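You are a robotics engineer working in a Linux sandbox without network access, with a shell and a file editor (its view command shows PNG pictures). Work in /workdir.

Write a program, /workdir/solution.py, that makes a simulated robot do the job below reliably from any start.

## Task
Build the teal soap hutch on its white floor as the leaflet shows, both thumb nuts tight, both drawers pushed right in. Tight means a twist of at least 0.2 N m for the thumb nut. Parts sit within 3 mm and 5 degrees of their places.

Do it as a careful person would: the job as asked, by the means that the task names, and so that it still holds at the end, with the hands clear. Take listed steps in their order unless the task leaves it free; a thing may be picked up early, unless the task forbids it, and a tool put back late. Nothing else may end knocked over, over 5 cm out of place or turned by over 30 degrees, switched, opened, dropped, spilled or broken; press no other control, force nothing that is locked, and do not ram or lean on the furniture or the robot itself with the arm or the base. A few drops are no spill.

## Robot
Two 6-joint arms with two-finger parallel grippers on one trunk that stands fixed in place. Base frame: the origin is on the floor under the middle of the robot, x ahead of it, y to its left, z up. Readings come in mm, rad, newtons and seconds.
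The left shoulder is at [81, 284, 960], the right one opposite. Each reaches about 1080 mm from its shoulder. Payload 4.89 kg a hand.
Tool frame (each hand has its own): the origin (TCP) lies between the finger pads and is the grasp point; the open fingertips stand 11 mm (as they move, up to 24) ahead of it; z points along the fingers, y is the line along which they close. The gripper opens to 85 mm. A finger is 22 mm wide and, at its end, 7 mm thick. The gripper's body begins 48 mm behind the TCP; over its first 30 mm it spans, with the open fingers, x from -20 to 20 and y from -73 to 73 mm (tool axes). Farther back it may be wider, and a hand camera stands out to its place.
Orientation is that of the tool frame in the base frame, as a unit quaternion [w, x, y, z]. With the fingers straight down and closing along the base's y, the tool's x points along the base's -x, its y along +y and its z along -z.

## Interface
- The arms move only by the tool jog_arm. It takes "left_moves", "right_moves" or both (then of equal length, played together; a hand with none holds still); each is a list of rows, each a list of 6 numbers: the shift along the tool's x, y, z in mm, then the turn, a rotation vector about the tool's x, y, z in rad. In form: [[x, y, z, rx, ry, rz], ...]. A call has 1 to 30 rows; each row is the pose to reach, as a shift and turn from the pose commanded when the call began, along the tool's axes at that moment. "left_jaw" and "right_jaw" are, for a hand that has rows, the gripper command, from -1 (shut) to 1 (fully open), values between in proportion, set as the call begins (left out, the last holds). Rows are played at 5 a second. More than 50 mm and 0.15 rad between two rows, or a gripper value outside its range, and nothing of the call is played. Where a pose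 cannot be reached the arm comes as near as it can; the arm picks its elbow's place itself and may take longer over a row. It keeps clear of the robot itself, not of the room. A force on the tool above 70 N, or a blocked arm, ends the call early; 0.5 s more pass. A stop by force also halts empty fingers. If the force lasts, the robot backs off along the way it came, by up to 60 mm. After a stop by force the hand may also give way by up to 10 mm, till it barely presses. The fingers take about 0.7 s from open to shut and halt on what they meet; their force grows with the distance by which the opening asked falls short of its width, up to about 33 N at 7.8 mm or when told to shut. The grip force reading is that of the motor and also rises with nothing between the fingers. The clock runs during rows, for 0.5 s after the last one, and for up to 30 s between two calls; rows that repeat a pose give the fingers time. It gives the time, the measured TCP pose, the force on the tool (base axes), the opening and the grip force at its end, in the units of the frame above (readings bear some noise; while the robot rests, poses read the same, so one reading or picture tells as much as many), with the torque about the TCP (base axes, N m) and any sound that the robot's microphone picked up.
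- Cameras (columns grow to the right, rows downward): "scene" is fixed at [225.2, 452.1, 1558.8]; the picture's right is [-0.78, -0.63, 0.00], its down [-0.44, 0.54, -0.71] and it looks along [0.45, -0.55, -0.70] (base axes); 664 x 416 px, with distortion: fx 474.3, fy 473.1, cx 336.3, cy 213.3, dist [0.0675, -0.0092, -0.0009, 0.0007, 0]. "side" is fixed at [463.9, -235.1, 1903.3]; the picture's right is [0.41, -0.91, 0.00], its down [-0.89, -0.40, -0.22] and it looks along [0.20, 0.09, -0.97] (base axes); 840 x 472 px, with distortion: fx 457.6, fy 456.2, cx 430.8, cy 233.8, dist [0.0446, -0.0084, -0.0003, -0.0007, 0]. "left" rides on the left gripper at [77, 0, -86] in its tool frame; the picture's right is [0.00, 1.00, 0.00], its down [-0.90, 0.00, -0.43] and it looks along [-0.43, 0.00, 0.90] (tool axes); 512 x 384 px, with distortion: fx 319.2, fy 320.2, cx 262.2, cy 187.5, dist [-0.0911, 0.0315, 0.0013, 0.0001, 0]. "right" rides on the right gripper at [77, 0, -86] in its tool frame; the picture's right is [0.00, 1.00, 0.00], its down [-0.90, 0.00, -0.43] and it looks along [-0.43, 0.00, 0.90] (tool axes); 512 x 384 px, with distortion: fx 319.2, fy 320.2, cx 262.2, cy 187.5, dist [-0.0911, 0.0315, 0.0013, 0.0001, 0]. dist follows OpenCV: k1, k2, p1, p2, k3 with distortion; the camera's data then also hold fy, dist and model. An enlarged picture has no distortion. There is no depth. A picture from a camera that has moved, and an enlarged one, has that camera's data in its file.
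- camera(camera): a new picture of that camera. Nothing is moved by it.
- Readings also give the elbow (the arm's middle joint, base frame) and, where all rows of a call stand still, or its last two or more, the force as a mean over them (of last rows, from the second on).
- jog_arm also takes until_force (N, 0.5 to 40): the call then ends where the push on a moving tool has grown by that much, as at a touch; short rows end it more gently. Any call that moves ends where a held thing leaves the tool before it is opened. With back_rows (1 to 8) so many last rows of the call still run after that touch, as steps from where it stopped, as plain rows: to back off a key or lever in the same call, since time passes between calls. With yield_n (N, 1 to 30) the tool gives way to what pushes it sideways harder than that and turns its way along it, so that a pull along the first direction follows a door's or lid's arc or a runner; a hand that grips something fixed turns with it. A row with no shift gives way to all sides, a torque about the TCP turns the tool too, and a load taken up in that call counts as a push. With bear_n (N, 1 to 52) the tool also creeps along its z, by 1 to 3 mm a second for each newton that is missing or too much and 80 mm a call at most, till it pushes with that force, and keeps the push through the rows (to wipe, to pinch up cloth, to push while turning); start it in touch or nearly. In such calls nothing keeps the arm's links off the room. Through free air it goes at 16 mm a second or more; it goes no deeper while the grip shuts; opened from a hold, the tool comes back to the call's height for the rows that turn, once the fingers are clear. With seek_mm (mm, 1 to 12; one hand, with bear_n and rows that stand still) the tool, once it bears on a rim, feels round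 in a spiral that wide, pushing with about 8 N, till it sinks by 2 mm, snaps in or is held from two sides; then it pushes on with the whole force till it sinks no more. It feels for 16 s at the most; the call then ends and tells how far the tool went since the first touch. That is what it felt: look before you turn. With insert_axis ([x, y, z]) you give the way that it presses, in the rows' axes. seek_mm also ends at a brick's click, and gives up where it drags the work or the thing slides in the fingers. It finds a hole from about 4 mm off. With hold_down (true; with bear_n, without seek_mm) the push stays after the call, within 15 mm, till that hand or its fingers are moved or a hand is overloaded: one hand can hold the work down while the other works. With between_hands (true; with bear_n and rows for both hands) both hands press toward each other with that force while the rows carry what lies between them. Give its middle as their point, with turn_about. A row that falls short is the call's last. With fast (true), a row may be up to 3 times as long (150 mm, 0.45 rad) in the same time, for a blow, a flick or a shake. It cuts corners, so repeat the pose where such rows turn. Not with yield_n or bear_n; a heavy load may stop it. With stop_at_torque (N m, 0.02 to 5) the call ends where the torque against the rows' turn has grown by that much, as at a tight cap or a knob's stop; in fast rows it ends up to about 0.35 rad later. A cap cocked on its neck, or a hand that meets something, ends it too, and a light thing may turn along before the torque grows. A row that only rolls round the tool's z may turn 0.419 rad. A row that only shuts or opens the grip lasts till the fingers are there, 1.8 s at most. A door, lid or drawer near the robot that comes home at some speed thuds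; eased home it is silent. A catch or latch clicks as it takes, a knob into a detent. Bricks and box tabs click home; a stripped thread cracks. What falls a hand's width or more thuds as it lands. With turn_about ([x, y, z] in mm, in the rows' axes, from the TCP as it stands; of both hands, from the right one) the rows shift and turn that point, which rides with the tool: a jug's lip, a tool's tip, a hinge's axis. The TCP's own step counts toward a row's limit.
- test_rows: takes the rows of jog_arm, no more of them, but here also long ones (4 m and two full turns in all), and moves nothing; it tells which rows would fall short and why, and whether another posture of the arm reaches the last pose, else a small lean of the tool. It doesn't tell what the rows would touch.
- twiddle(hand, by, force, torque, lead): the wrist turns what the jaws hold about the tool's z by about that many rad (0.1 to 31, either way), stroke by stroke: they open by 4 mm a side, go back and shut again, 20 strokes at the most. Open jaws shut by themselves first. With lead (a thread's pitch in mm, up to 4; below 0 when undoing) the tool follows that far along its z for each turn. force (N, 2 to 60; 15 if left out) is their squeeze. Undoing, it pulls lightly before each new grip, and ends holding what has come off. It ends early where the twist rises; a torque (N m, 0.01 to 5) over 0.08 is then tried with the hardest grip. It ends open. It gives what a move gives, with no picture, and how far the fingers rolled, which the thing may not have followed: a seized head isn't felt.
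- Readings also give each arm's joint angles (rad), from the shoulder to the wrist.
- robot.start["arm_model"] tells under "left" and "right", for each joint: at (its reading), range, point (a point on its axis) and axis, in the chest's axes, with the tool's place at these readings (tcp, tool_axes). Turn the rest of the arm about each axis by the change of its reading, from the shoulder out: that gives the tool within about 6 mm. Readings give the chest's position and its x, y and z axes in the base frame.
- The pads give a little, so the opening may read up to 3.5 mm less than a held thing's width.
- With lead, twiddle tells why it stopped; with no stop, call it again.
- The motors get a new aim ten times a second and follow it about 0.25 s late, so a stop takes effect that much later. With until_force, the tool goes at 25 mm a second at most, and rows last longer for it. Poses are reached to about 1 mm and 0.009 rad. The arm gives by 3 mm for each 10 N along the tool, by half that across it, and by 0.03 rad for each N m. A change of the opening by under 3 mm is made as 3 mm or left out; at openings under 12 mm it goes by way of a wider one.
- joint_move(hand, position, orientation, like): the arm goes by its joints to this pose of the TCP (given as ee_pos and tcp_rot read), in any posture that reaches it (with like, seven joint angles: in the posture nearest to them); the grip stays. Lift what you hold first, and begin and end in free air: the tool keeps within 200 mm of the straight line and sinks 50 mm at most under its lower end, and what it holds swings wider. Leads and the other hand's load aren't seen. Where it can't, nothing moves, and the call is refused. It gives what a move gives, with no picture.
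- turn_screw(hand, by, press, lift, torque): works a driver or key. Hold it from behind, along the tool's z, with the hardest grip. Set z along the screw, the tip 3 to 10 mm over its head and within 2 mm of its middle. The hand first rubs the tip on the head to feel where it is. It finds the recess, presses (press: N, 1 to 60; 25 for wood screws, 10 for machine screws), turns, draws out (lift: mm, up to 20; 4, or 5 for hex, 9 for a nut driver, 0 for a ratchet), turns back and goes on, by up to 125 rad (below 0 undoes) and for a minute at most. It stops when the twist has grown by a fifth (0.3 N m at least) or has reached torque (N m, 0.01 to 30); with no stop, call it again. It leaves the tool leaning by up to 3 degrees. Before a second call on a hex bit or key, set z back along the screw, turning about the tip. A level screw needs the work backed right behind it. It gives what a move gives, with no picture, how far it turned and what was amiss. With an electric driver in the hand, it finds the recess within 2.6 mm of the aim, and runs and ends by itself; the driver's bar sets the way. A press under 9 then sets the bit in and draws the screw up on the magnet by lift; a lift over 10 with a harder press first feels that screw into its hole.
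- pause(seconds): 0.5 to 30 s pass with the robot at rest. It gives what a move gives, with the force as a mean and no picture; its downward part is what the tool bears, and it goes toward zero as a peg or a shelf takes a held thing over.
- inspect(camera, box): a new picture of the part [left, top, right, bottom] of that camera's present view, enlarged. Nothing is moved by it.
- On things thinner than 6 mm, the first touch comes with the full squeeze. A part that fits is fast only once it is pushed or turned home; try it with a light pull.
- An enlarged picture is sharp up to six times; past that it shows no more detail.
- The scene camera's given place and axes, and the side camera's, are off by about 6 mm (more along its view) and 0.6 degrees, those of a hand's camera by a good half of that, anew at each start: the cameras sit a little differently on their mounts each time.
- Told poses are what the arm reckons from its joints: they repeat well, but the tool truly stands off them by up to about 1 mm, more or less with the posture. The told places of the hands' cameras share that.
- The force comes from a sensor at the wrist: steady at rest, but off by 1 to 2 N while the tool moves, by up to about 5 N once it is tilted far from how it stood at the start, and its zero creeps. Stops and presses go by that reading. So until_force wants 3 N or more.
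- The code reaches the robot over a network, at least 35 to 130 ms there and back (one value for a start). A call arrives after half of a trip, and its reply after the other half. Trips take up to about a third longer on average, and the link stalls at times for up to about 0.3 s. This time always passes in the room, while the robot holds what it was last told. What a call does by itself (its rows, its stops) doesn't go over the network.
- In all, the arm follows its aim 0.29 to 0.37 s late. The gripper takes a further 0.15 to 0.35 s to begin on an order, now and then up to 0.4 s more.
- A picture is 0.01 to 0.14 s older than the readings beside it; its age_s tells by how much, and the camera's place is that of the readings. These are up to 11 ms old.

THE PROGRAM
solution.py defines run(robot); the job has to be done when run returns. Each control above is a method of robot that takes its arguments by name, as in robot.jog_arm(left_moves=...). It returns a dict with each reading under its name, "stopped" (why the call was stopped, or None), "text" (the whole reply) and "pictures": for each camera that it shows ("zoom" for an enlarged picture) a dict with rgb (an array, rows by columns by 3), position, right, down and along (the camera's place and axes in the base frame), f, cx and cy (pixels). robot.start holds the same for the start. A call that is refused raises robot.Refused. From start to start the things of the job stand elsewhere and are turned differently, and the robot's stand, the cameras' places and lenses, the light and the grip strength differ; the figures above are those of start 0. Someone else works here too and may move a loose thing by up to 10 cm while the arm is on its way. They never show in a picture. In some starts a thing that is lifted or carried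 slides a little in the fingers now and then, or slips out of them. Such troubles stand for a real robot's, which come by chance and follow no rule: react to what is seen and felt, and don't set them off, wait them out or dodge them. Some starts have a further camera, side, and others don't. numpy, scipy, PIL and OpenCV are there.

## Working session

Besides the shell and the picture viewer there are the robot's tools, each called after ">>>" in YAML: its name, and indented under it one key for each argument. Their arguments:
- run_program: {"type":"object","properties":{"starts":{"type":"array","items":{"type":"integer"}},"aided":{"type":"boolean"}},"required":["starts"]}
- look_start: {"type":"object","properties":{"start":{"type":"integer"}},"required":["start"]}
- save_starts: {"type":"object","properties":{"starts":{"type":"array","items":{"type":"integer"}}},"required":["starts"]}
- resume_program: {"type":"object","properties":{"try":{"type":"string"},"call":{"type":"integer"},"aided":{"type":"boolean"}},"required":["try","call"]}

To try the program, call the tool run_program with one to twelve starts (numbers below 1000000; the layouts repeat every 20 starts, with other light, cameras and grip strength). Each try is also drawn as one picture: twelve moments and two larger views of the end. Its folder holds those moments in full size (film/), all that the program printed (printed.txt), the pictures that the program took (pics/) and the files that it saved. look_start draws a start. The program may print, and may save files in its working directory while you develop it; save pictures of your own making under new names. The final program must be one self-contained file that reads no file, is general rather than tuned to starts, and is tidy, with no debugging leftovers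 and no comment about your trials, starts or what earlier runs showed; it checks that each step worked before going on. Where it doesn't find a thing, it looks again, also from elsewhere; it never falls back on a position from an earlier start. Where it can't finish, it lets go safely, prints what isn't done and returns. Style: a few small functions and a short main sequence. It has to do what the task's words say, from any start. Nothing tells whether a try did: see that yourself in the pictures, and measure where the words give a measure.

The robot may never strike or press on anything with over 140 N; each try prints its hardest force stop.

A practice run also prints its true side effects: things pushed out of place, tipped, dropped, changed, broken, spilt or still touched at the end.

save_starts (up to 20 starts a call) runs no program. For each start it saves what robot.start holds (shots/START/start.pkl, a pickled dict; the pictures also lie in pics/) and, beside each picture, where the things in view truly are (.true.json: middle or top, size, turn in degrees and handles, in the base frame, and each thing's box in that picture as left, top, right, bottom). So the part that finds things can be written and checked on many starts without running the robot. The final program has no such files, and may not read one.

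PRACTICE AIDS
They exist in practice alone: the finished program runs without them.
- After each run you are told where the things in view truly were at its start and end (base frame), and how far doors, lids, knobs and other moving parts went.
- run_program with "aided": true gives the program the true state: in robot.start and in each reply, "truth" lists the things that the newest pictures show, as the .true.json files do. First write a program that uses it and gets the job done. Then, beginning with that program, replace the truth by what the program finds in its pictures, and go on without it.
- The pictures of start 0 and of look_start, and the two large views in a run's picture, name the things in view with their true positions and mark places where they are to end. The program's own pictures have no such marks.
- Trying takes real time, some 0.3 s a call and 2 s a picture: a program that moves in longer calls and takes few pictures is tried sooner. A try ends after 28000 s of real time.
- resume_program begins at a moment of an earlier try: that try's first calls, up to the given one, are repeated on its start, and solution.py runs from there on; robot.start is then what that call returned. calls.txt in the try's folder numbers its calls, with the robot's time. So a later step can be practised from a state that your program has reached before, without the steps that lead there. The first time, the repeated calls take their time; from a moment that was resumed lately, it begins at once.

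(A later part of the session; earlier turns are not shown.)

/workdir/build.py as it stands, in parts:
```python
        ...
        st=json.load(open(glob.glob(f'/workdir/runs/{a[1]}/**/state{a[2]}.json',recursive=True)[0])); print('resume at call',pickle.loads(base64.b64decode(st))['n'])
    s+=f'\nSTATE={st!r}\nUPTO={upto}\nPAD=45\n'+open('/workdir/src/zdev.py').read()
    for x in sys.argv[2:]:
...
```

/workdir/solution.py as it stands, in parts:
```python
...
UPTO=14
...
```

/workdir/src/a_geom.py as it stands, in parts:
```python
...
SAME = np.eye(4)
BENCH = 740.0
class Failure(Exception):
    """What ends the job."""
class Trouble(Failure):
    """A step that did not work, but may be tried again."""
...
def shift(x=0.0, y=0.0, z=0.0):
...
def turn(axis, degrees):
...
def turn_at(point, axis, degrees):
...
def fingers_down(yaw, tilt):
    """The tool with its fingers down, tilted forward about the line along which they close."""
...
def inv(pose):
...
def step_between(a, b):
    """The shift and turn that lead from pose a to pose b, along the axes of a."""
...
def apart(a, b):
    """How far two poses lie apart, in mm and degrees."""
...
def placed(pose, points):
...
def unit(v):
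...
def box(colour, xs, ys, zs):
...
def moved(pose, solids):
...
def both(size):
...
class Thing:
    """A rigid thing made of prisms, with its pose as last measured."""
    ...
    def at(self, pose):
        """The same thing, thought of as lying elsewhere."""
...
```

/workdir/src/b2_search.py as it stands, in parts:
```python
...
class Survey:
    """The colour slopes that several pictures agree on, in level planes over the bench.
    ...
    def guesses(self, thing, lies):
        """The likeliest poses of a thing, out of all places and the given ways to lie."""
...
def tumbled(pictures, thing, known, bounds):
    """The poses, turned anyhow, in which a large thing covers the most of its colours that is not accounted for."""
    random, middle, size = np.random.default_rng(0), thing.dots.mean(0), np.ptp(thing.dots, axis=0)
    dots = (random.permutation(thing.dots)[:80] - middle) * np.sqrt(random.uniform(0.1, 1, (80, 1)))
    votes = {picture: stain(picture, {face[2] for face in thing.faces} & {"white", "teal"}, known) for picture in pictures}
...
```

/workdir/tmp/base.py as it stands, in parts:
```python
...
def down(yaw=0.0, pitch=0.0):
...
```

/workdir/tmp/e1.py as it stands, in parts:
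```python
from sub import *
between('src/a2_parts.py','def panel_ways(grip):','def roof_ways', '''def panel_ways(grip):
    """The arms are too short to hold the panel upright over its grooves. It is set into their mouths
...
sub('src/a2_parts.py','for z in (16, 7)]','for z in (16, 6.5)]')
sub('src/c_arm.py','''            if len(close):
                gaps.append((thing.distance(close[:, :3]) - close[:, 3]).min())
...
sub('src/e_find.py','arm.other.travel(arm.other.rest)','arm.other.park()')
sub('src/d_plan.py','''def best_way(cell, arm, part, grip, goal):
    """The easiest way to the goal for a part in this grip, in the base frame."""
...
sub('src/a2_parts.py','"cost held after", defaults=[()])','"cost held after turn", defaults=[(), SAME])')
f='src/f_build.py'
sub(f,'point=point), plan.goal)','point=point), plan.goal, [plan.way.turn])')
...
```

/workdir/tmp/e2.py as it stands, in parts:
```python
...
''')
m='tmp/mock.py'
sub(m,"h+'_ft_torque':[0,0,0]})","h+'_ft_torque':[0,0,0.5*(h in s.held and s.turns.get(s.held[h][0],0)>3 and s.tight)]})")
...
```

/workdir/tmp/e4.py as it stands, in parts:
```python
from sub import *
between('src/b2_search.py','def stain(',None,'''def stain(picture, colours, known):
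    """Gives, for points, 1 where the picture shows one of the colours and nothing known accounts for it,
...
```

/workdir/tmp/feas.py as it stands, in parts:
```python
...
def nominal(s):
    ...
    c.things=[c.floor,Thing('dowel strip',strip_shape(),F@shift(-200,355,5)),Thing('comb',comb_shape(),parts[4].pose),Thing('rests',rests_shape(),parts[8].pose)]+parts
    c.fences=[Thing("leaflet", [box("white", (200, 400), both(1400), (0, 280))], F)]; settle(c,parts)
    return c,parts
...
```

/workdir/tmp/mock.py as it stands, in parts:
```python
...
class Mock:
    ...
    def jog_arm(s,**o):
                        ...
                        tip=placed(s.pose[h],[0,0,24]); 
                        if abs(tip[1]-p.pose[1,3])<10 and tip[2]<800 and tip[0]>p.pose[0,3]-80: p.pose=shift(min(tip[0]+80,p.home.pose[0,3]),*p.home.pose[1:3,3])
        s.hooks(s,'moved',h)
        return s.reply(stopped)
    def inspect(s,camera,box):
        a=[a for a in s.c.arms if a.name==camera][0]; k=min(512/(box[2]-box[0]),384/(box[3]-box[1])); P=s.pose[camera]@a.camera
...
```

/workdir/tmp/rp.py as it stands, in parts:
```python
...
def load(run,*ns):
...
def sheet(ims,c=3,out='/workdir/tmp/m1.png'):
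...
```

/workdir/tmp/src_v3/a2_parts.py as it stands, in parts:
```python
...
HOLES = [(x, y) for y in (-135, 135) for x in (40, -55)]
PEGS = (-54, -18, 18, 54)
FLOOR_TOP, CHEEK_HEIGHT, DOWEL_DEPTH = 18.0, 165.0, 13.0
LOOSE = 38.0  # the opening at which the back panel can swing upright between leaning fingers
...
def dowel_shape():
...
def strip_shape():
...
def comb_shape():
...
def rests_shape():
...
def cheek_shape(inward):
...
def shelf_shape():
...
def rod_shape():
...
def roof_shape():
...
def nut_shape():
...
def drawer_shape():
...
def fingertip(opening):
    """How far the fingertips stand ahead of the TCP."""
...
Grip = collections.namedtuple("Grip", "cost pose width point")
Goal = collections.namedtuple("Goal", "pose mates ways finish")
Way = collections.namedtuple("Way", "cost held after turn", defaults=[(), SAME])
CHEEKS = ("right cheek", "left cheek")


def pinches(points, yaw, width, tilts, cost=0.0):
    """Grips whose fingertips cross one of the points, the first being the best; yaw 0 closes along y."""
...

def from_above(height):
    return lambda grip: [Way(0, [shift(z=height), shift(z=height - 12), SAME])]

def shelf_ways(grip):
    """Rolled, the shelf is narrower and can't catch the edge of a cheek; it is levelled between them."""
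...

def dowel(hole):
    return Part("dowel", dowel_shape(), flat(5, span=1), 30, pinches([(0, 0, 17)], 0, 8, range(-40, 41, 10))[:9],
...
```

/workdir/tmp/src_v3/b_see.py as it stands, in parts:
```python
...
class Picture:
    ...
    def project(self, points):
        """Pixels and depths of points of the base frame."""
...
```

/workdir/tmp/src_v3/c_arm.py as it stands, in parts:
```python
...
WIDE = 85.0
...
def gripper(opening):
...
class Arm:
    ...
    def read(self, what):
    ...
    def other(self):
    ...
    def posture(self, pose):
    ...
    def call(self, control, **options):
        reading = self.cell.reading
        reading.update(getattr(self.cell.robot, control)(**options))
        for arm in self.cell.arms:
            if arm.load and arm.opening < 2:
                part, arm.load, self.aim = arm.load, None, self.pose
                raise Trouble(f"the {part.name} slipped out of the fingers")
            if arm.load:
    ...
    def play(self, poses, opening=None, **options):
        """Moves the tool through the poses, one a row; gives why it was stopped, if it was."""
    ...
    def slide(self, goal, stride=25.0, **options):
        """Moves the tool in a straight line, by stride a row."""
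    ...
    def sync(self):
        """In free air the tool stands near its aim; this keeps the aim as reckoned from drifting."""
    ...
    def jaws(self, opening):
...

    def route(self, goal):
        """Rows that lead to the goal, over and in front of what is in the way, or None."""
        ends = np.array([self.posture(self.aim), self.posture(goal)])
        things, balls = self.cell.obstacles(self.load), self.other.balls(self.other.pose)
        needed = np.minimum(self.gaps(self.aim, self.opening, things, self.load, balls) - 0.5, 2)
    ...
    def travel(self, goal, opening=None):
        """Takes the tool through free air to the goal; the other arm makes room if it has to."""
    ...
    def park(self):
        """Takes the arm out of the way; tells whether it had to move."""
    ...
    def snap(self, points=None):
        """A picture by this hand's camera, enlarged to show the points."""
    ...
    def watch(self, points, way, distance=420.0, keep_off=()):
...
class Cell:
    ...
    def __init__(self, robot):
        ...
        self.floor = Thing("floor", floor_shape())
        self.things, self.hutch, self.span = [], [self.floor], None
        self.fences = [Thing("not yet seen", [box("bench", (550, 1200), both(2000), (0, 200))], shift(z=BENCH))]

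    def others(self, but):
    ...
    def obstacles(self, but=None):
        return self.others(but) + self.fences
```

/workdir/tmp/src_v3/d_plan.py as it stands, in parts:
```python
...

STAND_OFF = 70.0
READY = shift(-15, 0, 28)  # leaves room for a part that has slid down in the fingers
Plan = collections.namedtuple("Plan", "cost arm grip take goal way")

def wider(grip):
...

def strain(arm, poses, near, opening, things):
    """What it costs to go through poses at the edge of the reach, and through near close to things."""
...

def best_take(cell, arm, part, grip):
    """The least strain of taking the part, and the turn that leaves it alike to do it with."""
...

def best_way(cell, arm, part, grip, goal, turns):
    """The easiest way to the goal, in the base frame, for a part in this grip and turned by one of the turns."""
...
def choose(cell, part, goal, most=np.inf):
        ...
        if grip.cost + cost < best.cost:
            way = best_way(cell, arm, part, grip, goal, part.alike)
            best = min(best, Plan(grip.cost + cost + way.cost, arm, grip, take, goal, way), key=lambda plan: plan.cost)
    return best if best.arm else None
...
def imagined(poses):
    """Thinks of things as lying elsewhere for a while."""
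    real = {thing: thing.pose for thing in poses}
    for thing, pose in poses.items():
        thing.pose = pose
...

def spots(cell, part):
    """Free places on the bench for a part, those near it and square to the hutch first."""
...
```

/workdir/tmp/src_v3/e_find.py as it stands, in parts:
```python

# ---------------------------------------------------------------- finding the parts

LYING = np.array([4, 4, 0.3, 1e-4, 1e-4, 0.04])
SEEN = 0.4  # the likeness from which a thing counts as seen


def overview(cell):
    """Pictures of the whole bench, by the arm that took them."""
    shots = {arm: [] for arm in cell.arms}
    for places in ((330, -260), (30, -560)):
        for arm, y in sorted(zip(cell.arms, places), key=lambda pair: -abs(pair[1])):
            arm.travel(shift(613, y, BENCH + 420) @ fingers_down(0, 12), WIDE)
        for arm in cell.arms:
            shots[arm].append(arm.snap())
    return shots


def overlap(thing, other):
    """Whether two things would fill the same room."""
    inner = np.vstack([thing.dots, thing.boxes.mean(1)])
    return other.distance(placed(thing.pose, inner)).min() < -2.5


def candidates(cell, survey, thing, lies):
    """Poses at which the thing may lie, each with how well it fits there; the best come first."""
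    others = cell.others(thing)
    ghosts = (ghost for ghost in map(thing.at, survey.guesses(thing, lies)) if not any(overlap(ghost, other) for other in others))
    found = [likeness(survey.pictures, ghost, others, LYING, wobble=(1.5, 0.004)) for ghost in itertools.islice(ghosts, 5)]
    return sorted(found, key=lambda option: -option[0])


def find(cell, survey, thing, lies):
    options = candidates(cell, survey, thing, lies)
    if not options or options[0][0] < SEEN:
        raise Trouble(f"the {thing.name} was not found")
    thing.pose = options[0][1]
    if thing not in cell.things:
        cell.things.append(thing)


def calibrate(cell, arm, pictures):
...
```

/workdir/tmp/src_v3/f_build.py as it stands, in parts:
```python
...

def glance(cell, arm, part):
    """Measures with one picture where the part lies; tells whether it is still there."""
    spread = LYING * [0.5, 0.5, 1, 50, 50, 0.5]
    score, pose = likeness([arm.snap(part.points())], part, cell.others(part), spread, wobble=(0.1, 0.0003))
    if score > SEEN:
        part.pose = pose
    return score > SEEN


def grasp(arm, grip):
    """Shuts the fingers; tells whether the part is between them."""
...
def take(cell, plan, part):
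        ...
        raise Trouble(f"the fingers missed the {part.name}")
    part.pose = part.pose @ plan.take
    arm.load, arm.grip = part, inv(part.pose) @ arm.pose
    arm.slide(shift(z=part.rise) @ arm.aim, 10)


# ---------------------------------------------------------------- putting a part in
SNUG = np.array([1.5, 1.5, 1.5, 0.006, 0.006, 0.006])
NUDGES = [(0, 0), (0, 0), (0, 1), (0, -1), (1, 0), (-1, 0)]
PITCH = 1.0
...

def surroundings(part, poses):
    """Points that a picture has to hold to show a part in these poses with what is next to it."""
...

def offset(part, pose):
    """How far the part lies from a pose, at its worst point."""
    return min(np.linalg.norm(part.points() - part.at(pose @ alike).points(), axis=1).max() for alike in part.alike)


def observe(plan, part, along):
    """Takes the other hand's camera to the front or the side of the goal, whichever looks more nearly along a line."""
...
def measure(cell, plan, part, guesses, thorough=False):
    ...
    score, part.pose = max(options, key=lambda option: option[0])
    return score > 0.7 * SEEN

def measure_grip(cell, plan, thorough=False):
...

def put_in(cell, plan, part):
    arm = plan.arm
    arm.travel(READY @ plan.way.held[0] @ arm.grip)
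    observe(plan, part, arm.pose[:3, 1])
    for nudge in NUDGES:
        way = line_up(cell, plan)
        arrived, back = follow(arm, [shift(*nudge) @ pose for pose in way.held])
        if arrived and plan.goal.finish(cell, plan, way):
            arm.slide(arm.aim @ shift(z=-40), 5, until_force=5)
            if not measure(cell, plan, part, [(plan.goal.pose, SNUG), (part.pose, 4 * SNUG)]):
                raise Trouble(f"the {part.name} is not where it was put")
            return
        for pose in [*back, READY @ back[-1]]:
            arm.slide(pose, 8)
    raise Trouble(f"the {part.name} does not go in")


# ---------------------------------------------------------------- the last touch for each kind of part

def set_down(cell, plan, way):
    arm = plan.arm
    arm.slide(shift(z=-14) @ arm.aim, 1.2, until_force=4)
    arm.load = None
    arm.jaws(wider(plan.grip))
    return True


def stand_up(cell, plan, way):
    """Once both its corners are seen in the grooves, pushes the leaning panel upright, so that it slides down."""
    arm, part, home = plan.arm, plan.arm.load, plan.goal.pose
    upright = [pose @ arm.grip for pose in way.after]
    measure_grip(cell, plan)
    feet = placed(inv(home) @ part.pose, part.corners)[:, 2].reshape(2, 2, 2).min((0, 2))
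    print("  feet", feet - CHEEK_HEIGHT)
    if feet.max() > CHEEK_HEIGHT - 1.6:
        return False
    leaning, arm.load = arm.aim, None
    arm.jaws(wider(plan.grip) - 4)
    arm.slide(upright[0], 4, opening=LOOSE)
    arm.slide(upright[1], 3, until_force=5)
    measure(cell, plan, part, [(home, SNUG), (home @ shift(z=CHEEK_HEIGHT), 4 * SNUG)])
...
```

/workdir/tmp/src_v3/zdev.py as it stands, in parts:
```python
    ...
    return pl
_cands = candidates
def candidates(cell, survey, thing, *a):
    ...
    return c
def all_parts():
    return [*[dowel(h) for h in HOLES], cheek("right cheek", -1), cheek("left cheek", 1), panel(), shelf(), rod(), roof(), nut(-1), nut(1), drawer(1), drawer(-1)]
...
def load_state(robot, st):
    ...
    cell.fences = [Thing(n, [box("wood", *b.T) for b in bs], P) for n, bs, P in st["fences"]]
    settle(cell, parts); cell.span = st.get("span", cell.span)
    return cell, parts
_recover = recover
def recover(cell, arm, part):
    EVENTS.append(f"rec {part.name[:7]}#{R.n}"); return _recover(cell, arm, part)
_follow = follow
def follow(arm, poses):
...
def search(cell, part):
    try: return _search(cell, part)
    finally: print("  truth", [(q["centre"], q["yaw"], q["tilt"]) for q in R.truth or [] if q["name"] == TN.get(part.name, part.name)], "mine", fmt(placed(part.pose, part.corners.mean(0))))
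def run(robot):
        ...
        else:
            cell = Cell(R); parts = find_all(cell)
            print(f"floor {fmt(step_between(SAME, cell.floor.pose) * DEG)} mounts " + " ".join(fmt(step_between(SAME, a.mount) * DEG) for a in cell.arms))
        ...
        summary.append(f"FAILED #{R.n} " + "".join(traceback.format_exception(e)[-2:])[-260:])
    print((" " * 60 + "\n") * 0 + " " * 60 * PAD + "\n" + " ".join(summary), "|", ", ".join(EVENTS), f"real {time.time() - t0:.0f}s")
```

```bash
cd /workdir/tmp; cat > e5.py <<'E'
from sub import *
sub('src/b2_search.py','''    dots = (random.permutation(thing.dots)[:80] - middle) * np.sqrt(random.uniform(0.1, 1, (80, 1)))''',
'''    dots = (random.choice(thing.dots, 150) - middle) * np.sqrt(random.uniform(0.3, 1.1, (150, 1)))''')
# ---- parts
P='src/a2_parts.py'
between(P,'def pinches(','def from_above','''def pinches(points, yaw, width, tilts, cost=0.0, short=0.0):
    """Grips whose fingertips cross one of the points, the first being the best, or end so far short of it.

    At yaw 0 they close along y.
    """
    return [Grip(cost + 0.3 * k + (tilt / 40) ** 2,
                 shift(*point) @ turn(Z, yaw + flip) @ shift(-short * np.sign(tilt)) @ fingers_down(0, tilt)
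                 @ shift(-np.clip(0.3 * tilt, -11, 11), 0, -fingertip(width)), width, np.array(point, float))
            for k, point in enumerate(points) for flip in (0, 180) for tilt in tilts]


def regripped(pose, grips):
    """The same grips on a part that is turned by pose."""
    return [grip._replace(pose=inv(pose) @ grip.pose) for grip in grips]


def spins(axis, step, span=360):
    return [turn(axis, angle) for angle in range(0, span, step)]


def flat(height=0.0, step=5, span=360):
    """The ways in which a thing may stand on the bench."""
    return [shift(z=BENCH + height) @ spin for spin in spins(Z, step, span)]


def strewn(rest, step, span):
    """The ways in which a small thing may rest on the bench, or on the parts that it can fall on."""
    return [lie @ rest for level in (0, 8, 17, FLOOR_TOP + 69, FLOOR_TOP + CHEEK_HEIGHT + 15) for lie in flat(level, step, span)]


class Part(Thing):
    """A thing to build in.

    lies are the ways in which it is laid out, falls those in which a small one may lie once it
    has fallen, and rests those in which it can be put on the bench. home is its goal. alike are
    the turns that leave it looking the same.
    """

    def __init__(self, name, solids, lies, grips, home, alike=(SAME,), rests=(SAME,), falls=()):
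        super().__init__(name, solids)
        self.lies, self.grips, self.home, self.alike, self.rests, self.falls = lies, grips, home, alike, rests, falls
        self.tall = self.corners[:, 2].max() > 100


''')
between(P,'def from_above','def shelf_ways','''def from_above(height, end=0.0):
    return lambda grip: [Way(0, [shift(z=z) for z in (height, height - 12, end)])]


''')
between(P,'def dowel(hole)',None,'''def either_way_up(turns, height):
    return [*turns, *(spin @ turn_at(height / 2 * Z, X, 180) for spin in turns)]


def dowel(hole):
    """One that has fallen over is taken at a slant, or first pulled into the open by its ends."""
    lying = shift(z=4) @ turn(Y, 90) @ shift(z=-17.5)
    grips = (pinches([(0, 0, 17)], 0, 8, range(-40, 41, 10))[:9] + pinches([(0, 0, 12)], 0, 8, (45, -45), RARE, 12.3)
             + regripped(lying, pinches([(0, 0, 0.8)], 90, 35, (0,), RARE) + pinches([(0, 0, 0.8)], 90, 35, (-38, 38), RARE, 2)))
    return Part("dowel", dowel_shape(), flat(5, span=1), grips,
                Goal(shift(*hole, FLOOR_TOP - DOWEL_DEPTH), ["floor"], from_above(DOWEL_DEPTH + 6, 3), set_down),
                either_way_up(spins(Z, 15), 35), [lying], strewn(lying, 12, 180))


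def cheek(name, side):
    """One that has fallen flat is taken by its stud."""
    grips = (pinches([(14, 0, 126), (-15, 0, 74), (-32, 0, 68)], 0, 15, range(-60, 61, 10))
             + pinches([(35, 0, 167)], 90, 5.7, (45, -45), RARE, 10.2))
    return Part(name, cheek_shape(-side), flat(5), grips,
                Goal(shift(0, 135 * side, FLOOR_TOP), ["floor", "dowel"], from_above(35 - DOWEL_DEPTH + 6), set_down))


def panel():
    grips = [grip for y in range(-60, 61, 20)
             for grip in pinches([(0, y, 126), (0, y, 136)], 90, 6, range(-70, 71, 10), (y / 30) ** 2)]
    return Part("back panel", [box("white", both(6), both(265), (0, 162.5))], flat(5, span=180), grips,
                Goal(shift(73.8, 0, FLOOR_TOP), CHEEKS, panel_ways, stand_up), either_way_up(spins(Z, 180), 162.5), [])


def shelf():
    return Part("shelf", shelf_shape(), flat(), pinches([(x, 0, 13) for x in (0, 15, -15, 30, -25)], 0, 9, range(-30, 31, 10)),
                Goal(shift(-7, 0, FLOOR_TOP + 60), CHEEKS, shelf_ways, set_down))


def rod():
    grips = [grip for y in (0, -30, 30) for z, cost in ((-9, 0), (-5.3, RARE))
             for grip in pinches([(0, y, z)], 90, 9.5, range(-40, 41, 10), cost + abs(y) / 30)]
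    return Part("rod", rod_shape(), flat(29, 3, 180), grips, Goal(shift(-60, 0, FLOOR_TOP + 91.5), CHEEKS, rod_ways, set_down),
                spins(Z, 180), [shift(z=7.5)], strewn(shift(z=7.5), 3, 180))


def roof():
    grips = [grip for y in range(-90, 91, 30) for point, width, cost in (((33, y, 19), 9, 0), ((0, y, 3.5), 75, 1))
             for grip in pinches([point], 90, width, range(-50, 51, 10), cost + (y / 40) ** 2)]
    return Part("roof", roof_shape(), flat(step=4), grips,
                Goal(shift(47.5, 0, FLOOR_TOP + CHEEK_HEIGHT), CHEEKS, roof_ways, set_down))


def nut(side):
    """One that has fallen over is righted by a quarter turn at a time."""
    edgeways, over = shift(z=13.5) @ turn(Y, 90) @ shift(z=-10), turn_at(8.4 * Z, X, 180)
    slanted = pinches([(0, 0, 2.5)], 0, 27, (45, -45), RARE, 3.5)
    return Part("thumb nut", nut_shape(), flat(span=1),
                pinches([(0, 0, 4)], 0, 27, range(-40, 41, 10))[:9] + slanted + regripped(over, slanted),
                Goal(shift(35, 135 * side, FLOOR_TOP + CHEEK_HEIGHT + 15), CHEEKS, nut_ways, screw_on),
                spins(Z, 15), [SAME, edgeways], strewn(SAME, 1, 1) + strewn(over, 1, 1) + strewn(edgeways, 30, 360))


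def drawer(side):
    return Part("drawer", drawer_shape(), flat(), pinches([(-72.5, y, 24) for y in (25, -25)], 90, 9, range(-30, 31, 10)),
                Goal(shift(-6.2, 65.75 * side, FLOOR_TOP), ["floor", *CHEEKS], drawer_ways, push_home))
''')
sub(P,'''CHEEKS = ("right cheek", "left cheek")
''','''CHEEKS = ("right cheek", "left cheek")
RARE = 8.0  # the cost of a grip that is only meant for a fallen part
''')
# ---- arm
A='src/c_arm.py'
sub(A,'''        reading = self.cell.reading
        reading.update(getattr(self.cell.robot, control)(**options))
''','''        reading = self.cell.reading
        try:
            reading.update(getattr(self.cell.robot, control)(**options))
        except self.cell.robot.Refused as refusal:
            raise Trouble(f"the {self.name} arm refused: {refusal}")
''')
sub(A,'''    def route(self, goal):
        """Rows that lead to the goal, over and in front of what is in the way, or None."""
        ends = np.array([self.posture(self.aim), self.posture(goal)])
''','''    def route(self, goal):
        """Rows that lead to the goal, over and in front of what is in the way, or None."""
        ends = np.array([self.posture(self.aim), self.posture(goal)])
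''')
sub(A,'''        self.things, self.hutch, self.span = [], [self.floor], None
        self.fences = [Thing("not yet seen", [box("bench", (550, 1200), both(2000), (0, 200))], shift(z=BENCH))]
''','''        self.things, self.hutch, self.fences, self.span = [], [self.floor], [], None
        self.unseen = [Thing("unseen", [box("bench", (550, 1200), both(2000), (0, 200))], shift(z=BENCH))]
        self.shots = {arm: [] for arm in self.arms}
''')
sub(A,'return self.others(but) + self.fences\n','return self.others(but) + self.fences + self.unseen\n')
# ---- planning
D='src/d_plan.py'
between(D,'def best_take(','def best_way','''def way_out(part):
    """The moves that lift a part clear; a tall one that has fallen is first stood up on its foot."""
    up = part.pose[:3, 2]
    angle = np.degrees(np.arccos(min(up[2], 1))) * part.tall
    turns = [turn_at(part.pose[:3, 3], unit(np.cross(up, Z)), angle * k) for k in np.linspace(0, 1, round(angle / 10) + 1)]
    return turns[1:] + [shift(z=45 if part.tall else 30) @ turns[-1]]


def best_take(cell, arm, part, grip):
    """The least strain of taking the part, and the turn that leaves it alike to do it with."""
    options = []
    for alike in part.alike:
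        pose = part.pose @ alike @ grip.pose
        near = [pose, pose @ shift(z=-30), pose @ shift(z=-STAND_OFF)]
        lifted = [move @ pose for move in way_out(part.at(part.pose @ alike))]
        options.append((strain(arm, near + lifted, near + lifted[:-1], wider(grip), cell.obstacles()), alike))
    return min(options, key=lambda option: option[0])


''')
sub(D,'''            way = best_way(cell, arm, part, grip, goal, part.alike)
''','''            way = best_way(cell, arm, part, grip, goal, [alike for alike in part.alike if alike[2, 2] > 0])
''')
sub(D,'''    real = {thing: thing.pose for thing in poses}
''','''    real = {thing: thing.pose for thing in poses}
''')
between(D,'def spots(',None,'''def spots(cell, part, rest):
    """Free places on the bench for a part to rest, those near it and square to the hutch first."""
    options = []
    for x, y, angle in itertools.product(range(-300, 201, 10), range(-300, 301, 10), (0, 15, -15, 45, -45, 90, -90, 180)):
        pose = shift(part.pose[0, 3] + x, part.pose[1, 3] + y, BENCH) @ turn(Z, angle) @ rest
        points = part.at(pose).points()
        if (cell.span[0] < points[:, :2]).all() and (points[:, :2] < cell.span[1]).all():
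            options.append((np.hypot(x + 35, y) + (abs(angle) + apart(part.pose, pose)[1]) / 2, len(options), pose, points))
    margin = 7 if np.ptp(part.dots, axis=0).max() > 50 else 35
    for _, _, pose, points in sorted(options):
        if all(thing.distance(points).min() > margin for thing in cell.obstacles(part)):
            yield Goal(pose, (), from_above(15), set_down)


def detour(cell, part, built=()):
    """A plan to lay the part at a place from which it can be built in, once these others are, or else righted."""
    for rest in part.rests:
        for spot in itertools.islice(spots(cell, part, rest), 40):
            with imagined({part: spot.pose, **{other: other.home.pose for other in built}}):
                onward = choose(cell, part, part.home, 40)
            plan = (onward or rest[2, 2] > part.pose[2, 2] + 0.5) and choose(cell, part, spot, RARE + 14)
            if plan:
                return plan
    raise Failure(f"no hand gets at the {part.name}")


def way_home(cell, part):
    """The next plan that gets the part nearer to its place, or None once it is there."""
    if offset(part, part.home.pose) < SEATED:
        return None
    return choose(cell, part, part.home) or detour(cell, part)


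def way_aside(cell, part, built):
    """A plan to move a part that these others would bar the way to, once they are built in, or else None."""
    with imagined({other: other.home.pose for other in built}):
        free = choose(cell, part, part.home, 40)
    return None if free else detour(cell, part, built)


def way_back(cell, plan, part, origin):
    """A plan to put a held part back where it was taken from."""
    goal = Goal(origin, (), from_above(45 if part.tall else 25), set_down)
    return plan._replace(goal=goal, way=best_way(cell, plan.arm, part, plan.grip._replace(pose=plan.arm.grip), goal, [SAME]))
''')
sub(D,'''STAND_OFF = 70.0
''','''STAND_OFF = 70.0
SEATED = 4.0  # how far off its place a seated part may seem to be, at its worst point
''')
sub(D,'''def strain(''','''def offset(part, pose):
    """How far the part lies from a pose, at its worst point."""
    return min(np.linalg.norm(part.points() - part.at(pose @ alike).points(), axis=1).max() for alike in part.alike)


def strain(''')
# ---- finding
open('/workdir/src/e_find.py','w').write('''

# ---------------------------------------------------------------- finding the parts

LYING = np.array([4, 4, 0.3, 1e-4, 1e-4, 0.04])
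FALLEN = np.array([5, 5, 5, 0.07, 0.07, 0.07])
SEEN = 0.4  # the likeness from which a thing counts as found
STILL_THERE = 0.28  # and that which will do where it is expected
OVERVIEWS = [(613, 12, ((330, -260), (30, -560))), (720, -4, ((430, -130), (170, -430))), (520, 20, ((230, -330), (-70, -630)))]


def overview(cell, number):
    """Takes pictures of the whole bench, from one of a few sets of places."""
    x, tilt, pairs = OVERVIEWS[number]
    for places in pairs:
        for arm, y in sorted(zip(cell.arms, places), key=lambda pair: -abs(pair[1])):
            arm.travel(shift(x, y, BENCH + 420) @ fingers_down(0, tilt), WIDE)
        for arm in cell.arms:
            cell.shots[arm].append(arm.snap())


def look_round(arm, thing, enlarged=False):
    """Pictures of a thing and what stands round it, from several sides."""
    pictures = []
    arm.other.park()
    for yaw, pitch, distance in ((0, 25, 260), (70, 50, 340), (0, 55, 420), (-70, 50, 340)):
        arm.watch(placed(thing.pose, thing.corners), fingers_down(yaw, pitch)[:3, 2], distance)
        pictures.append(arm.snap(surroundings(thing, [thing.pose]) if enlarged else None))
    return pictures


def surroundings(thing, poses):
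    """Points that a picture has to hold to show a thing in these poses with what is next to it."""
    rim = thing.corners + 15 * np.sign(thing.corners - thing.corners.mean(0))
    return np.vstack([placed(pose, rim) for pose in poses])


def overlap(thing, other):
    """Whether two things would fill the same room."""
    inner = np.vstack([thing.dots, thing.boxes.mean(1)])
    return other.distance(placed(thing.pose, inner)).min() < -2.5


def likeliest(cell, survey, thing, lies, count):
    """The poses, out of these ways to lie, at which the survey shows the thing best and nothing else is."""
    others = cell.others(thing) + cell.fences
    free = (pose for pose in survey.guesses(thing, lies) if not any(overlap(thing.at(pose), other) for other in others))
    return list(itertools.islice(free, count))


def best_first(options):
    return sorted(options, key=lambda option: -option[0])


def find(cell, thing, lies):
    """Finds a thing in the pictures so far, or else in further ones from elsewhere."""
    for number in (1, 2, None):
        survey = Survey(sum(cell.shots.values(), []), cell.things)
        options = best_first(likeness(survey.pictures, thing.at(pose), cell.things, LYING, wobble=(1.5, 0.004))
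                             for pose in likeliest(cell, survey, thing, lies, 5))
        if options and options[0][0] > SEEN:
            thing.pose = options[0][1]
            return cell.things.append(thing)
        if number:
            overview(cell, number)
    raise Failure(f"the {thing.name} was not found")


def find_rack(cell, rack, lies, slots):
    """Finds a rack by its looks together with those of the parts in its slots."""
    loaded = Thing(rack.name, rack.solids + [solid for part, slot in slots.items() for solid in moved(slot, part.solids)])
    find(cell, loaded, lies)
    for thing, slot in {rack: SAME, **slots}.items():
        thing.pose = loaded.pose @ slot
    cell.things[-1:] = rack, *slots


def calibrate(cell, arm):
    """Finds how the camera sits on its hand, and with that more exactly where the things are."""
    spreads = {thing: LYING / 3 for thing in cell.things}
    arm.mount = arm.mount @ fit(cell.shots[arm], [], spreads, wobble=(0.3, 0.0007), mount=(3, 0.006))[1]


def deal_out(parts):
    """Parts that are alike keep their order from right to left."""
    poses = sorted((part.pose for part in parts), key=lambda pose: pose[1, 3])
    for part, pose in zip(sorted(parts, key=lambda part: part.home.pose[1, 3]), poses):
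        part.pose = pose


def find_all(cell, parts):
    """Finds the floor and all parts, the large ones first."""
    dowels, (right, left, back, board, bar, top), nuts, drawers = parts[:4], parts[4:10], parts[10:12], parts[12:]
    overview(cell, 0)
    find(cell, cell.floor, flat())
    cell.fences = [Thing("leaflet", [box("white", (200, 400), both(1400), (0, 280))], cell.floor.pose)]
    for arm in cell.arms:
        calibrate(cell, arm)
    for part in (top, board, *drawers):
        find(cell, part, part.lies)
    find_rack(cell, Thing("comb", comb_shape()), flat(5), {right: SAME, left: shift(0, 70), back: shift(5, 135.5) @ turn(Z, 90)})
    cell.unseen = []
    for arm, middle in zip(cell.arms, (right, cell.floor)):
        cell.shots[arm] += look_round(arm, middle)
        for _ in range(2):
            calibrate(cell, arm)
    for part in nuts:
        find(cell, part, part.lies)
    find_rack(cell, Thing("rests", rests_shape()), flat(29, 3, 180), {bar: SAME})
    find_rack(cell, Thing("dowel strip", strip_shape()), flat(5, span=180), {part: shift(0, y) for part, y in zip(dowels, PEGS)})
    for alike in (dowels, nuts, drawers):
        deal_out(alike)
    settle(cell, parts)


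def settle(cell, parts):
    points = np.vstack([thing.points()[:, :2] for thing in cell.things])
    cell.span = points.min(0) - 15, points.max(0)
    for part in parts:
        part.home = part.home._replace(pose=cell.floor.pose @ part.home.pose)


# ---------------------------------------------------------------- finding a part again

def refit(cell, pictures, part, pose, wobble):
    """Fits a part that may lie aslant; of two poses that fit as well, the more upright one is the likelier."""
    for spread in (FALLEN, FALLEN / 2):
        score, pose = likeness(pictures, part.at(pose), cell.others(part), spread, wobble=wobble)
    pose = max((pose @ alike for alike in part.alike), key=lambda pose: round(pose[2, 2], 1))
    return score + 0.03 * pose[2, 2], pose


def suspects(cell, part, last):
    """Poses at which a lost part may lie, each with how well it fits there; the best come first."""
    survey = Survey(sum(cell.shots.values(), []), cell.others(part))
    poses = [last, part.home.pose, *likeliest(cell, survey, part, part.lies, 4)]
    if part.falls:
        poses += likeliest(cell, survey, part, part.falls, 10)
    else:
        bounds = (*cell.span[0] - 50, BENCH), (*cell.span[1] + 50, BENCH + 250)
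        poses += tumbled(survey.pictures, part, cell.others(part) + cell.fences, bounds)[:12]
    return best_first(refit(cell, survey.pictures, part, pose, (1.5, 0.004)) for pose in poses)


def nearest_arm(cell, thing):
    return min(cell.arms, key=lambda arm: np.linalg.norm(arm.shoulder[:3, 3] - thing.pose[:3, 3]))


def search(cell, part):
    """Finds a part that has been moved or has fallen, and makes sure of it from close by."""
    cell.shots, last = {arm: [] for arm in cell.arms}, part.pose
    for number in range(len(OVERVIEWS)):
        overview(cell, number)
        if number == 1:
            arm = nearest_arm(cell, part.at(last))
            cell.shots[arm] += look_round(arm, part.at(shift(*last[:2, 3], BENCH)))
        for _, part.pose in [option for option in suspects(cell, part, last)[:2] if option[0] > STILL_THERE]:
            score, part.pose = refit(cell, look_round(nearest_arm(cell, part), part, True), part, part.pose, (0.7, 0.001))
            if score > SEEN + 0.05:
                return
    raise Failure(f"the {part.name} was not found again")
''')
# ---- building
F='src/f_build.py'
between(F,'def glance(','def grasp(','''def glance(cell, arm, part):
    """Measures with one picture where the part lies; tells whether it is still there."""
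    spread = np.sqrt(np.square([[2, 2, 0.3], [0.005, 0.005, 0.02]]) @ part.pose[:3, :3] ** 2).ravel()
    score, pose = likeness([arm.snap(part.points())], part, cell.others(part), spread, wobble=(0.1, 0.0003))
    if score > STILL_THERE:
        part.pose = pose
    return score > STILL_THERE


''')
sub(F,'''    part.pose = part.pose @ plan.take
    arm.load, arm.grip = part, inv(part.pose) @ arm.pose
    arm.slide(shift(z=part.rise) @ arm.aim, 10)
''','''    part.pose = part.pose @ plan.take
    arm.load, arm.grip = part, inv(part.pose) @ arm.pose
    for pose in [move @ arm.aim for move in way_out(part)]:
        arm.slide(pose, 10)
''')
between(F,'def surroundings(','def observe(','')
sub(F,'return score > 0.7 * SEEN','return score > STILL_THERE')
sub(F,'NUDGES = [(0, 0), (0, 0), (0, 1), (0, -1), (1, 0), (-1, 0)]','NUDGES = [(0, 0), (0, 0), (0, 1), (0, -1), (1, 0), (-1, 0)]')
between(F,'def put_in(',None,'''def put_in(cell, plan, part):
    arm = plan.arm
    arm.travel(READY @ plan.way.held[0] @ arm.grip)
    observe(plan, part, arm.pose[:3, 1])
    for nudge in NUDGES:
        way = line_up(cell, plan)
        arrived, back = follow(arm, [shift(*nudge) @ pose for pose in way.held])
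        if arrived and plan.goal.finish(cell, plan, way):
            return
        for pose in [*back, READY @ back[-1]]:
            arm.slide(pose, 8)
    raise Trouble(f"the {part.name} does not go in")


# ---------------------------------------------------------------- the last touch for each kind of part

def release(plan, depth=14):
    """Lowers the load till it rests on something, and opens the fingers."""
    plan.arm.slide(shift(z=-depth) @ plan.arm.aim, 1.2, until_force=4)
    plan.arm.load = None
    plan.arm.jaws(wider(plan.grip))


def draw_back(arm):
    arm.slide(arm.aim @ shift(z=-40), 5, until_force=5)


def check(cell, plan, part):
    """Draws the hand back and measures where the part has ended, once more if that seems off its goal."""
    draw_back(plan.arm)
    for thorough in (False, True):
        seen = measure(cell, plan, part, [(plan.goal.pose, SNUG), (part.pose, 4 * SNUG)], thorough)
        if seen and offset(part, plan.goal.pose) < SEATED:
            break
    if not seen:
        raise Trouble(f"the {part.name} is not where it was put")
    return True


def set_down(cell, plan, way):
    part = plan.arm.load
    release(plan)
    return check(cell, plan, part)


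def stand_up(cell, plan, way):
    """Once both its corners are seen in the grooves, pushes the leaning panel upright, so that it slides down."""
    arm, part, home = plan.arm, plan.arm.load, plan.goal.pose
    upright = [pose @ arm.grip for pose in way.after]
    measure_grip(cell, plan)
    feet = placed(inv(home) @ part.pose, part.corners)[:, 2].reshape(2, 2, 2).min((0, 2))
    print("  feet", feet - CHEEK_HEIGHT)
    if feet.max() > CHEEK_HEIGHT - 1.6:
        return False
    leaning, arm.load = arm.aim, None
    arm.jaws(wider(plan.grip) - 4)
    arm.slide(upright[0], 4, opening=LOOSE)
    arm.slide(upright[1], 3, until_force=5)
    measure(cell, plan, part, [(home, SNUG), (home @ shift(z=CHEEK_HEIGHT), 4 * SNUG)])
    if offset(part, home) < 50:
        return check(cell, plan, part)
    arm.slide(leaning, 3, until_force=5)
    if not grasp(arm, plan.grip):
        raise Trouble("the back panel is stuck in its grooves")
    arm.load, part.pose = part, arm.pose @ inv(arm.grip)
    return False


def felt_twist(arm, centre):
    """The twist that the wrist feels about the upright line through the centre."""
    lever = (arm.pose[:3, 3] - centre) / 1000
    return arm.read("ft_torque")[2] + np.cross(lever, arm.read("ft_force"))[2]


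def wind(plan, stroke):
    """Turns the gripped nut by one stroke and lets go; gives the twist that it took at the end."""
    arm, centre = plan.arm, plan.goal.pose[:3, 3]
    slack = felt_twist(arm, centre)
    if arm.play(stroke, stop_at_torque=0.3):
        for _ in range(8):
            if felt_twist(arm, centre) - slack < 0.45:
                arm.play([turn_at(centre, Z, -2.5) @ arm.aim] * 3)
    held = felt_twist(arm, centre)
    arm.jaws(wider(plan.grip))
    print("  twist", round(held - felt_twist(arm, centre), 2))
    return held - felt_twist(arm, centre)


def screw_on(cell, plan, way):
    """Turns the nut down stroke by stroke, slowly once it nears the roof, till it is tight."""
    arm, part = plan.arm, plan.arm.load
    arm.slide(shift(z=-6) @ arm.aim, 1, until_force=4)
    measure_grip(cell, plan)
    height = part.pose[2, 3] - plan.goal.pose[2, 3]
    if height > 8.2:
        return False
    span, arm.load = apart(way.after[0], way.after[-1])[1], None
    stroke = [way.after[0] @ turn(Z, -angle) @ arm.grip for angle in np.linspace(0, span, 31)]
    for sunk in np.arange(0, 14, PITCH * span / 360):
        if not grasp(arm, plan.grip):
            arm.jaws(wider(plan.grip))
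            raise (Trouble if sunk < 1 else Failure)("the fingers missed the thumb nut")
        lift = shift(z=0 if sunk else height - 1)
        if wind(plan, [lift @ pose for pose in (stroke[2::2] if sunk < height - 1.5 else stroke[1:])]) > TIGHT:
            part.pose = plan.goal.pose
            draw_back(arm)
            return True
        here = min(range(len(stroke)), key=lambda k: apart(stroke[k], arm.aim)[1])
        arm.play([*stroke[here:0:-2], stroke[0]])
        arm.sync()
    raise Failure("the thumb nut does not get tight")


def push_home(cell, plan, way):
    """Lets the drawer go, half way in, and eases it home with the fingertips, one on each side of its knob."""
    arm, part, options = plan.arm, plan.arm.load, []
    release(plan)
    draw_back(arm)
    for grip in pinches([(-80, 0, 24)], 0, 26, range(30, 71, 10)):
        near = [shift(-18) @ part.pose @ grip.pose, shift(-8) @ plan.goal.pose @ grip.pose]
        options.append((strain(arm, near, near, wider(grip), cell.obstacles(part)) + 99 * (near[0][0, 2] < 0), near, grip))
    _, near, grip = min(options, key=lambda option: option[0])
    arm.travel(near[0] @ shift(z=-20), wider(grip))
    arm.slide(near[0], 10)
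    arm.slide(near[1], 3, until_force=8)
    part.pose = plan.goal.pose
    for _ in range(3):
        touched = arm.slide(shift(16) @ arm.aim, 0.6, until_force=4)
        gap = part.distance(gripper(round(arm.opening)).at(arm.pose).points()).min()
        print("  gap", gap)
        if touched and gap < 1.5:
            draw_back(arm)
            return True
    raise Failure("the drawer does not go right in")


# ---------------------------------------------------------------- the job

def handle(cell, part, next_plan):
    """Moves the part by one plan after another, starting afresh from wherever a mishap leaves it."""
    plan = origin = None
    for _ in range(8):
        plan = way_back(cell, plan, part, origin) if plan and plan.arm.load else next_plan(cell, part)
        if plan is None:
            return
        try:
            if not plan.arm.load:
                origin = part.pose @ plan.take
                take(cell, plan, part)
            put_in(cell, plan, part)
        except Trouble as trouble:
            print(f"Trying again: {trouble}.")
            if not plan.arm.load:
                draw_back(plan.arm)
                search(cell, part)
    raise Failure(f"the {part.name} does not get to its place")


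def stand_clear(arm):
    """Sets down what the hand may still hold, and takes the arm out of the way."""
    with contextlib.suppress(Failure):
        if arm.load:
            part, arm.load = arm.load, None
            arm.slide(shift(z=BENCH - 5 - part.points()[:, 2].min()) @ arm.aim, 3, until_force=4)
            arm.jaws(min(arm.opening + 14, WIDE))
            draw_back(arm)
        arm.park()


def run(robot):
    cell = Cell(robot)
    parts = [*map(dowel, HOLES), cheek("right cheek", -1), cheek("left cheek", 1), panel(), shelf(), rod(), roof(),
             nut(-1), nut(1), drawer(1), drawer(-1)]
    try:
        find_all(cell, parts)
        handle(cell, parts[9], functools.partial(way_aside, built=parts[:9]))
        for part in parts:
            handle(cell, part, way_home)
            part.pose = part.home.pose
            cell.hutch.append(part)
    except Failure as failure:
        print(f"Stopped: {failure}. Not done:", ", ".join(part.name for part in parts if part not in cell.hutch))
    for arm in cell.arms:
        stand_clear(arm)
''')
# ---- harness
Zf='src/zdev.py'
between(Zf,'_cands = candidates','def all_parts','''_best_first = best_first
def best_first(options):
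    c = _best_first(options)
    print(" cands", *[f"{s:.2f}@{fmt(p[:3, 3], 0)}{np.degrees(np.arctan2(p[1, 0], p[0, 0])):.0f}/{np.degrees(np.arccos(min(1, p[2, 2]))):.0f}" for s, p in c[:4]])
    return c
_refit = refit
def refit(cell, pictures, part, pose, wobble):
    r = _refit(cell, pictures, part, pose, wobble)
    if wobble[0] < 1:
        print(f"  close look {r[0]:.2f}", fmt(step_between(SAME, r[1]) * DEG)); cv2.imwrite(f"fit{R.n:04d}.jpg", np.hstack([overlay(p, [part.at(r[1])], cell.others(part)) for p in pictures]), [1, 92])
    return r
''')
between(Zf,'_recover = recover','_follow = follow','')
sub(Zf,'''    try: return _search(cell, part)''','''    EVENTS.append(f"search {part.name[:7]}#{R.n}")
    try: return _search(cell, part)''')
sub(Zf,'''    settle(cell, parts); cell.span''','''    cell.unseen = []; settle(cell, parts); cell.span''')
between(Zf,'            cell = Cell(R); parts = find_all(cell)','    print((" " * 60','''            cell = Cell(R); parts = all_parts(); find_all(cell, parts)
            print(f"floor {fmt(step_between(SAME, cell.floor.pose) * DEG)} mounts " + " ".join(fmt(step_between(SAME, a.mount) * DEG) for a in cell.arms))
            print("== -1 room"); handle(cell, parts[9], functools.partial(way_aside, built=parts[:9]))
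        for k in range(st["k"] if st else 0, UPTO):
            save_state(cell, parts, k); n0 = R.n; print(f"== {k} {parts[k].name} from call {R.n}")
            handle(cell, parts[k], way_home)
            summary.append(f"{k}#{n0}:{offset(parts[k], parts[k].home.pose):.1f}")
            parts[k].pose = parts[k].home.pose; cell.hutch.append(parts[k])
        save_state(cell, parts, UPTO)
        summary.append(f"end #{R.n}")
    except Exception as e:
        summary.append(f"FAILED #{R.n} " + "".join(traceback.format_exception(e)[-2:])[-260:])
    for arm in cell.arms: stand_clear(arm)
''')
sub('tmp/feas.py','settle(c,parts)','c.unseen=[]; settle(c,parts)')
E
python e5.py; cd ..; python build.py dev; cd tmp; (OMP_NUM_THREADS=1 PYTHONHASHSEED=1 timeout 550 python mock.py 7 > m.txt 2>&1; tail -3 m.txt | sed 's/^ *//' | cut -c1-600) & 
cat > t2.py <<'E'
from rp import *
import lib
pics,things,h=load('021_start25',89,90,93,94)
c=type('C',(Cell,),{'__init__':lambda s:None})(); c.things=things; c.shots={0:pics}; c.fences=[Thing("leaflet", [box("white", (200, 400), both(1400), (0, 280))], things[0].pose)]
d=pickle.load(open('/workdir/runs/021_start25/snap0094.pkl','rb')); print([(q['centre'],q['yaw'],q['tilt']) for q in d['truth'] or [] if 'dowel' in q['name']])
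D=[t for t in things if t.name=='dowel']; print([t.pose[:3,3] for t in D]); part=max(D,key=lambda t:t.pose[2,3]); part.home=part.home._replace(pose=things[0].pose@shift(-55,-135,5))
t0=time.time()
for s,p in suspects(c,part,part.pose): print(f'{s:.2f}',placed(p,[0,0,17.5]),p[:3,2])
print(time.time()-t0)
E
OMP_NUM_THREADS=1 python t2.py; wait
```

```text
1682 lines
sol.Failure: the drawer does not go right in
|  real 178s
TRUE [0.0, 0.0, 0.0, 0.0, 0.0, 0.0, 0.0, 0.0, 0.0, 0.0, 0.0, 0.0, 0.0, 585.8]Traceback (most recent call last):
  File "/workdir/tmp/t2.py", line 5, in <module>
    d=pickle.load(open('/workdir/runs/021_start25/snap0094.pkl','rb')); print([(q['centre'],q['yaw'],q['tilt']) for q in d['truth'] or [] if 'dowel' in q['name']])
                                                                                                                         ~^^^^^^^^^
KeyError: 'truth'
```

```bash
cd /workdir/tmp; python - <<'E'
from sub import *
sub('tmp/mock.py','''p.pose=shift(min(tip[0]+80,p.home.pose[0,3]),*p.home.pose[1:3,3])
''','''p.pose=shift(min(tip[0]+80,p.home.pose[0,3]),*p.home.pose[1:3,3])
                        if apart(p.pose,p.home.pose)[0]<.1 and o['until_force']==4 and p.distance(gripper(round(s.open[h])).at(s.pose[h]).points()).min()<0: stopped='the force on the tool changed'
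                if stopped: break
''')
E
sed -i "s/^d=pickle.load.*$//" t2.py; OMP_NUM_THREADS=1 python t2.py; grep -n "gap" -B4 m.txt | cut -c1-200; grep -i "dowel" ../runs/021_start25/*.txt | tail -5 | cut -c1-300
```

```text
[array([ 889.4, -414.1,  745.1]), array([650.3,  57.8, 775.1]), array([650.4,  93.2, 745. ]), array([650.4, 129.2, 745. ])]
0.61 [746.3 -79.3 766.1] [-0.1 -0.   1. ]
0.59 [751.  -61.7 745.8] [-0.1  1.   0. ]
0.56 [958.5 -62.3 753.8] [-0.1  1.   0. ]
0.54 [648.2  57.6 786. ] [-0.  0.  1.]
0.45 [622.9 395.9 763.1] [0. 0. 1.]
0.44 [642.7 395.4 759.5] [-0.  0.  1.]
0.42 [624.9 369.6 943.2] [ 1. -0.  0.]
0.40 [ 789.3 -413.7  755. ] [-0.  0.  1.]
0.38 [649.7 369.5 943.1] [ 1. -0.  0.]
0.34 [676.4 395.9 759.2] [-0.  0.  1.]
0.32 [927.7 352.2 739.6] [-0.1  1.  -0. ]
0.27 [712.5 335.7 942.5] [-0.1  1.   0. ]
0.26 [785.3 351.7 741.6] [-0.1  1.  -0. ]
0.25 [696.3 209.1 942.1] [-0.1  1.  -0. ]
0.24 [663.  351.5 741.5] [-0.1  1.  -0. ]
0.23 [745.1 351.5 741.5] [-0.1  1.  -0. ]
24.171672821044922
519-  #376 t652 r n27 [24.6 57.5 33.2 46.9 -46.8 81.0] {'right_jaw': -0.06} -> [653.0 -214.1 813.4] F[0.0 0.0 0.0] T[0.00 0.00 0.00] o40.0 g0  
520-  #377 t653 r n3 [0.0 0.0 20.0 0.0 -0.0 0.0]  -> [670.3 -214.1 803.4] F[0.0 0.0 0.0] T[0.00 0.00 0.00] o40.0 g0  
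521-  #378 t658 r n24 [-35.0 0.0 60.6 0.0 0.0 0.0] {'until_force': 8} -> [740.3 -214.2 803.4] F[0.0 0.0 0.0] T[0.00 0.00 0.00] o40.0 g0  
522-  #379 t664 r n27 [-8.0 0.0 13.9 -0.0 -0.0 -0.0] {'until_force': 4} -> [756.3 -214.2 803.4] F[0.0 0.0 0.0] T[0.00 0.00 0.00] o40.0 g0  
523:  gap -3.748682753353137
524-  #380 t670 r n27 [-8.0 0.0 13.9 -0.0 -0.0 -0.0] {'until_force': 4} -> [772.3 -214.2 803.4] F[0.0 0.0 0.0] T[0.00 0.00 0.00] o40.0 g0  
525:  gap -3.005523561616883
526-  #381 t676 r n27 [-8.0 0.0 13.9 -0.0 -0.0 -0.0] {'until_force': 4} -> [788.3 -214.2 803.4] F[0.0 0.0 0.0] T[0.00 0.00 0.00] o40.0 g0  
527:  gap -3.4282345533607668
../runs/021_start25/printed.txt: plan dowel: right cost 1.7 pt [0 0 17] tilt 0 lean 0 1.7s
../runs/021_start25/printed.txt:no hand gets at the dowel
../runs/021_start25/printed.txt: cands dowel: 0.57@[748 -75 745]0 0.51@[750 -150 745]0 0.43@[749 -49 745]-0
../runs/021_start25/printed.txt:<run_path>.Trouble: the dowel is not in its place
../runs/021_start25/printed.txt: | LOST#85, rec dowel#85, rec dowel#94, rec dowel#103, rec dowel#112, rec dowel#121, rec dowel#130 real 1093s
```

```bash
cd /workdir/tmp; cat > v2.py <<'E'
from rp import *
ims=[]
pics,th,h=load('021_start25',89,93)
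for p in pics:
    im=np.ascontiguousarray(p.rgb[::-1,::-1,::-1]); px=p.size-1-p.project(np.array([740,-30,750]))[0]; x,y=px.astype(int); x=min(x,512-64)
    ims.append(cv2.resize(im[y-48:y+48,x-64:x+64],(768,576),interpolation=cv2.INTER_CUBIC))
ns=sorted(int(f[-8:-4]) for f in glob.glob('/workdir/runs/023_start47/snap*'))[:12]; print(ns)
for n in (ns[4],ns[7]):
    pics,_,_=load('023_start47',n); _,th,_=load('023_start47',sorted(int(f[-8:-4]) for f in glob.glob('/workdir/runs/023_start47/snap*'))[13]); p=pics[0]
    im=np.ascontiguousarray(p.rgb[::-1,::-1,::-1])
    ims.append(cv2.resize(im,(768,576),interpolation=cv2.INTER_CUBIC))
sheet(ims,2)
E
python v2.py; python - <<'E'
import json,glob
T={}
for f in glob.glob('/workdir/shots/0/**/*.true.json',recursive=True):
    for t in json.load(open(f))['things']: T[t['name']+str(t['centre'])]=t
for t in T.values(): print(t['name'],t['centre'],t['size'],t['yaw'])
E
```

```text
[3, 4, 7, 8, 11, 13, 15, 17, 20, 22, 24, 26]
hutch dowel [650.0, 279.0, 762.0] [8.0, 8.0, 35.0] -90.0
hutch dowel [650.0, 243.0, 762.0] [8.0, 8.0, 35.0] -90.0
hutch dowel [650.0, 207.0, 762.0] [8.0, 8.0, 35.0] -90.0
hutch dowel [650.0, 171.0, 762.0] [8.0, 8.0, 35.0] -90.0
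left cheek [830.0, 216.0, 840.0] [23.0, 170.0, 191.0] -90.0
right cheek [830.0, 154.0, 840.0] [23.0, 170.0, 191.0] -90.0
back panel [835.0, 285.0, 826.0] [265.0, 6.0, 163.0] 0.0
divided shelf [920.0, -451.0, 761.0] [253.0, 154.0, 42.0] -101.0
token drawer [712.0, -386.0, 765.0] [121.0, 171.0, 50.0] -87.0
token drawer [730.0, -624.0, 765.0] [121.0, 171.0, 50.0] -2.0
gallery rod [845.0, 85.0, 769.0] [309.0, 16.0, 16.0] 0.0
hutch roof [669.0, -140.0, 761.0] [300.0, 75.0, 43.0] -91.0
thumb nut [684.0, 69.0, 748.0] [27.0, 27.0, 17.0] -171.0
thumb nut [703.0, 151.0, 748.0] [27.0, 27.0, 17.0] 168.0
```

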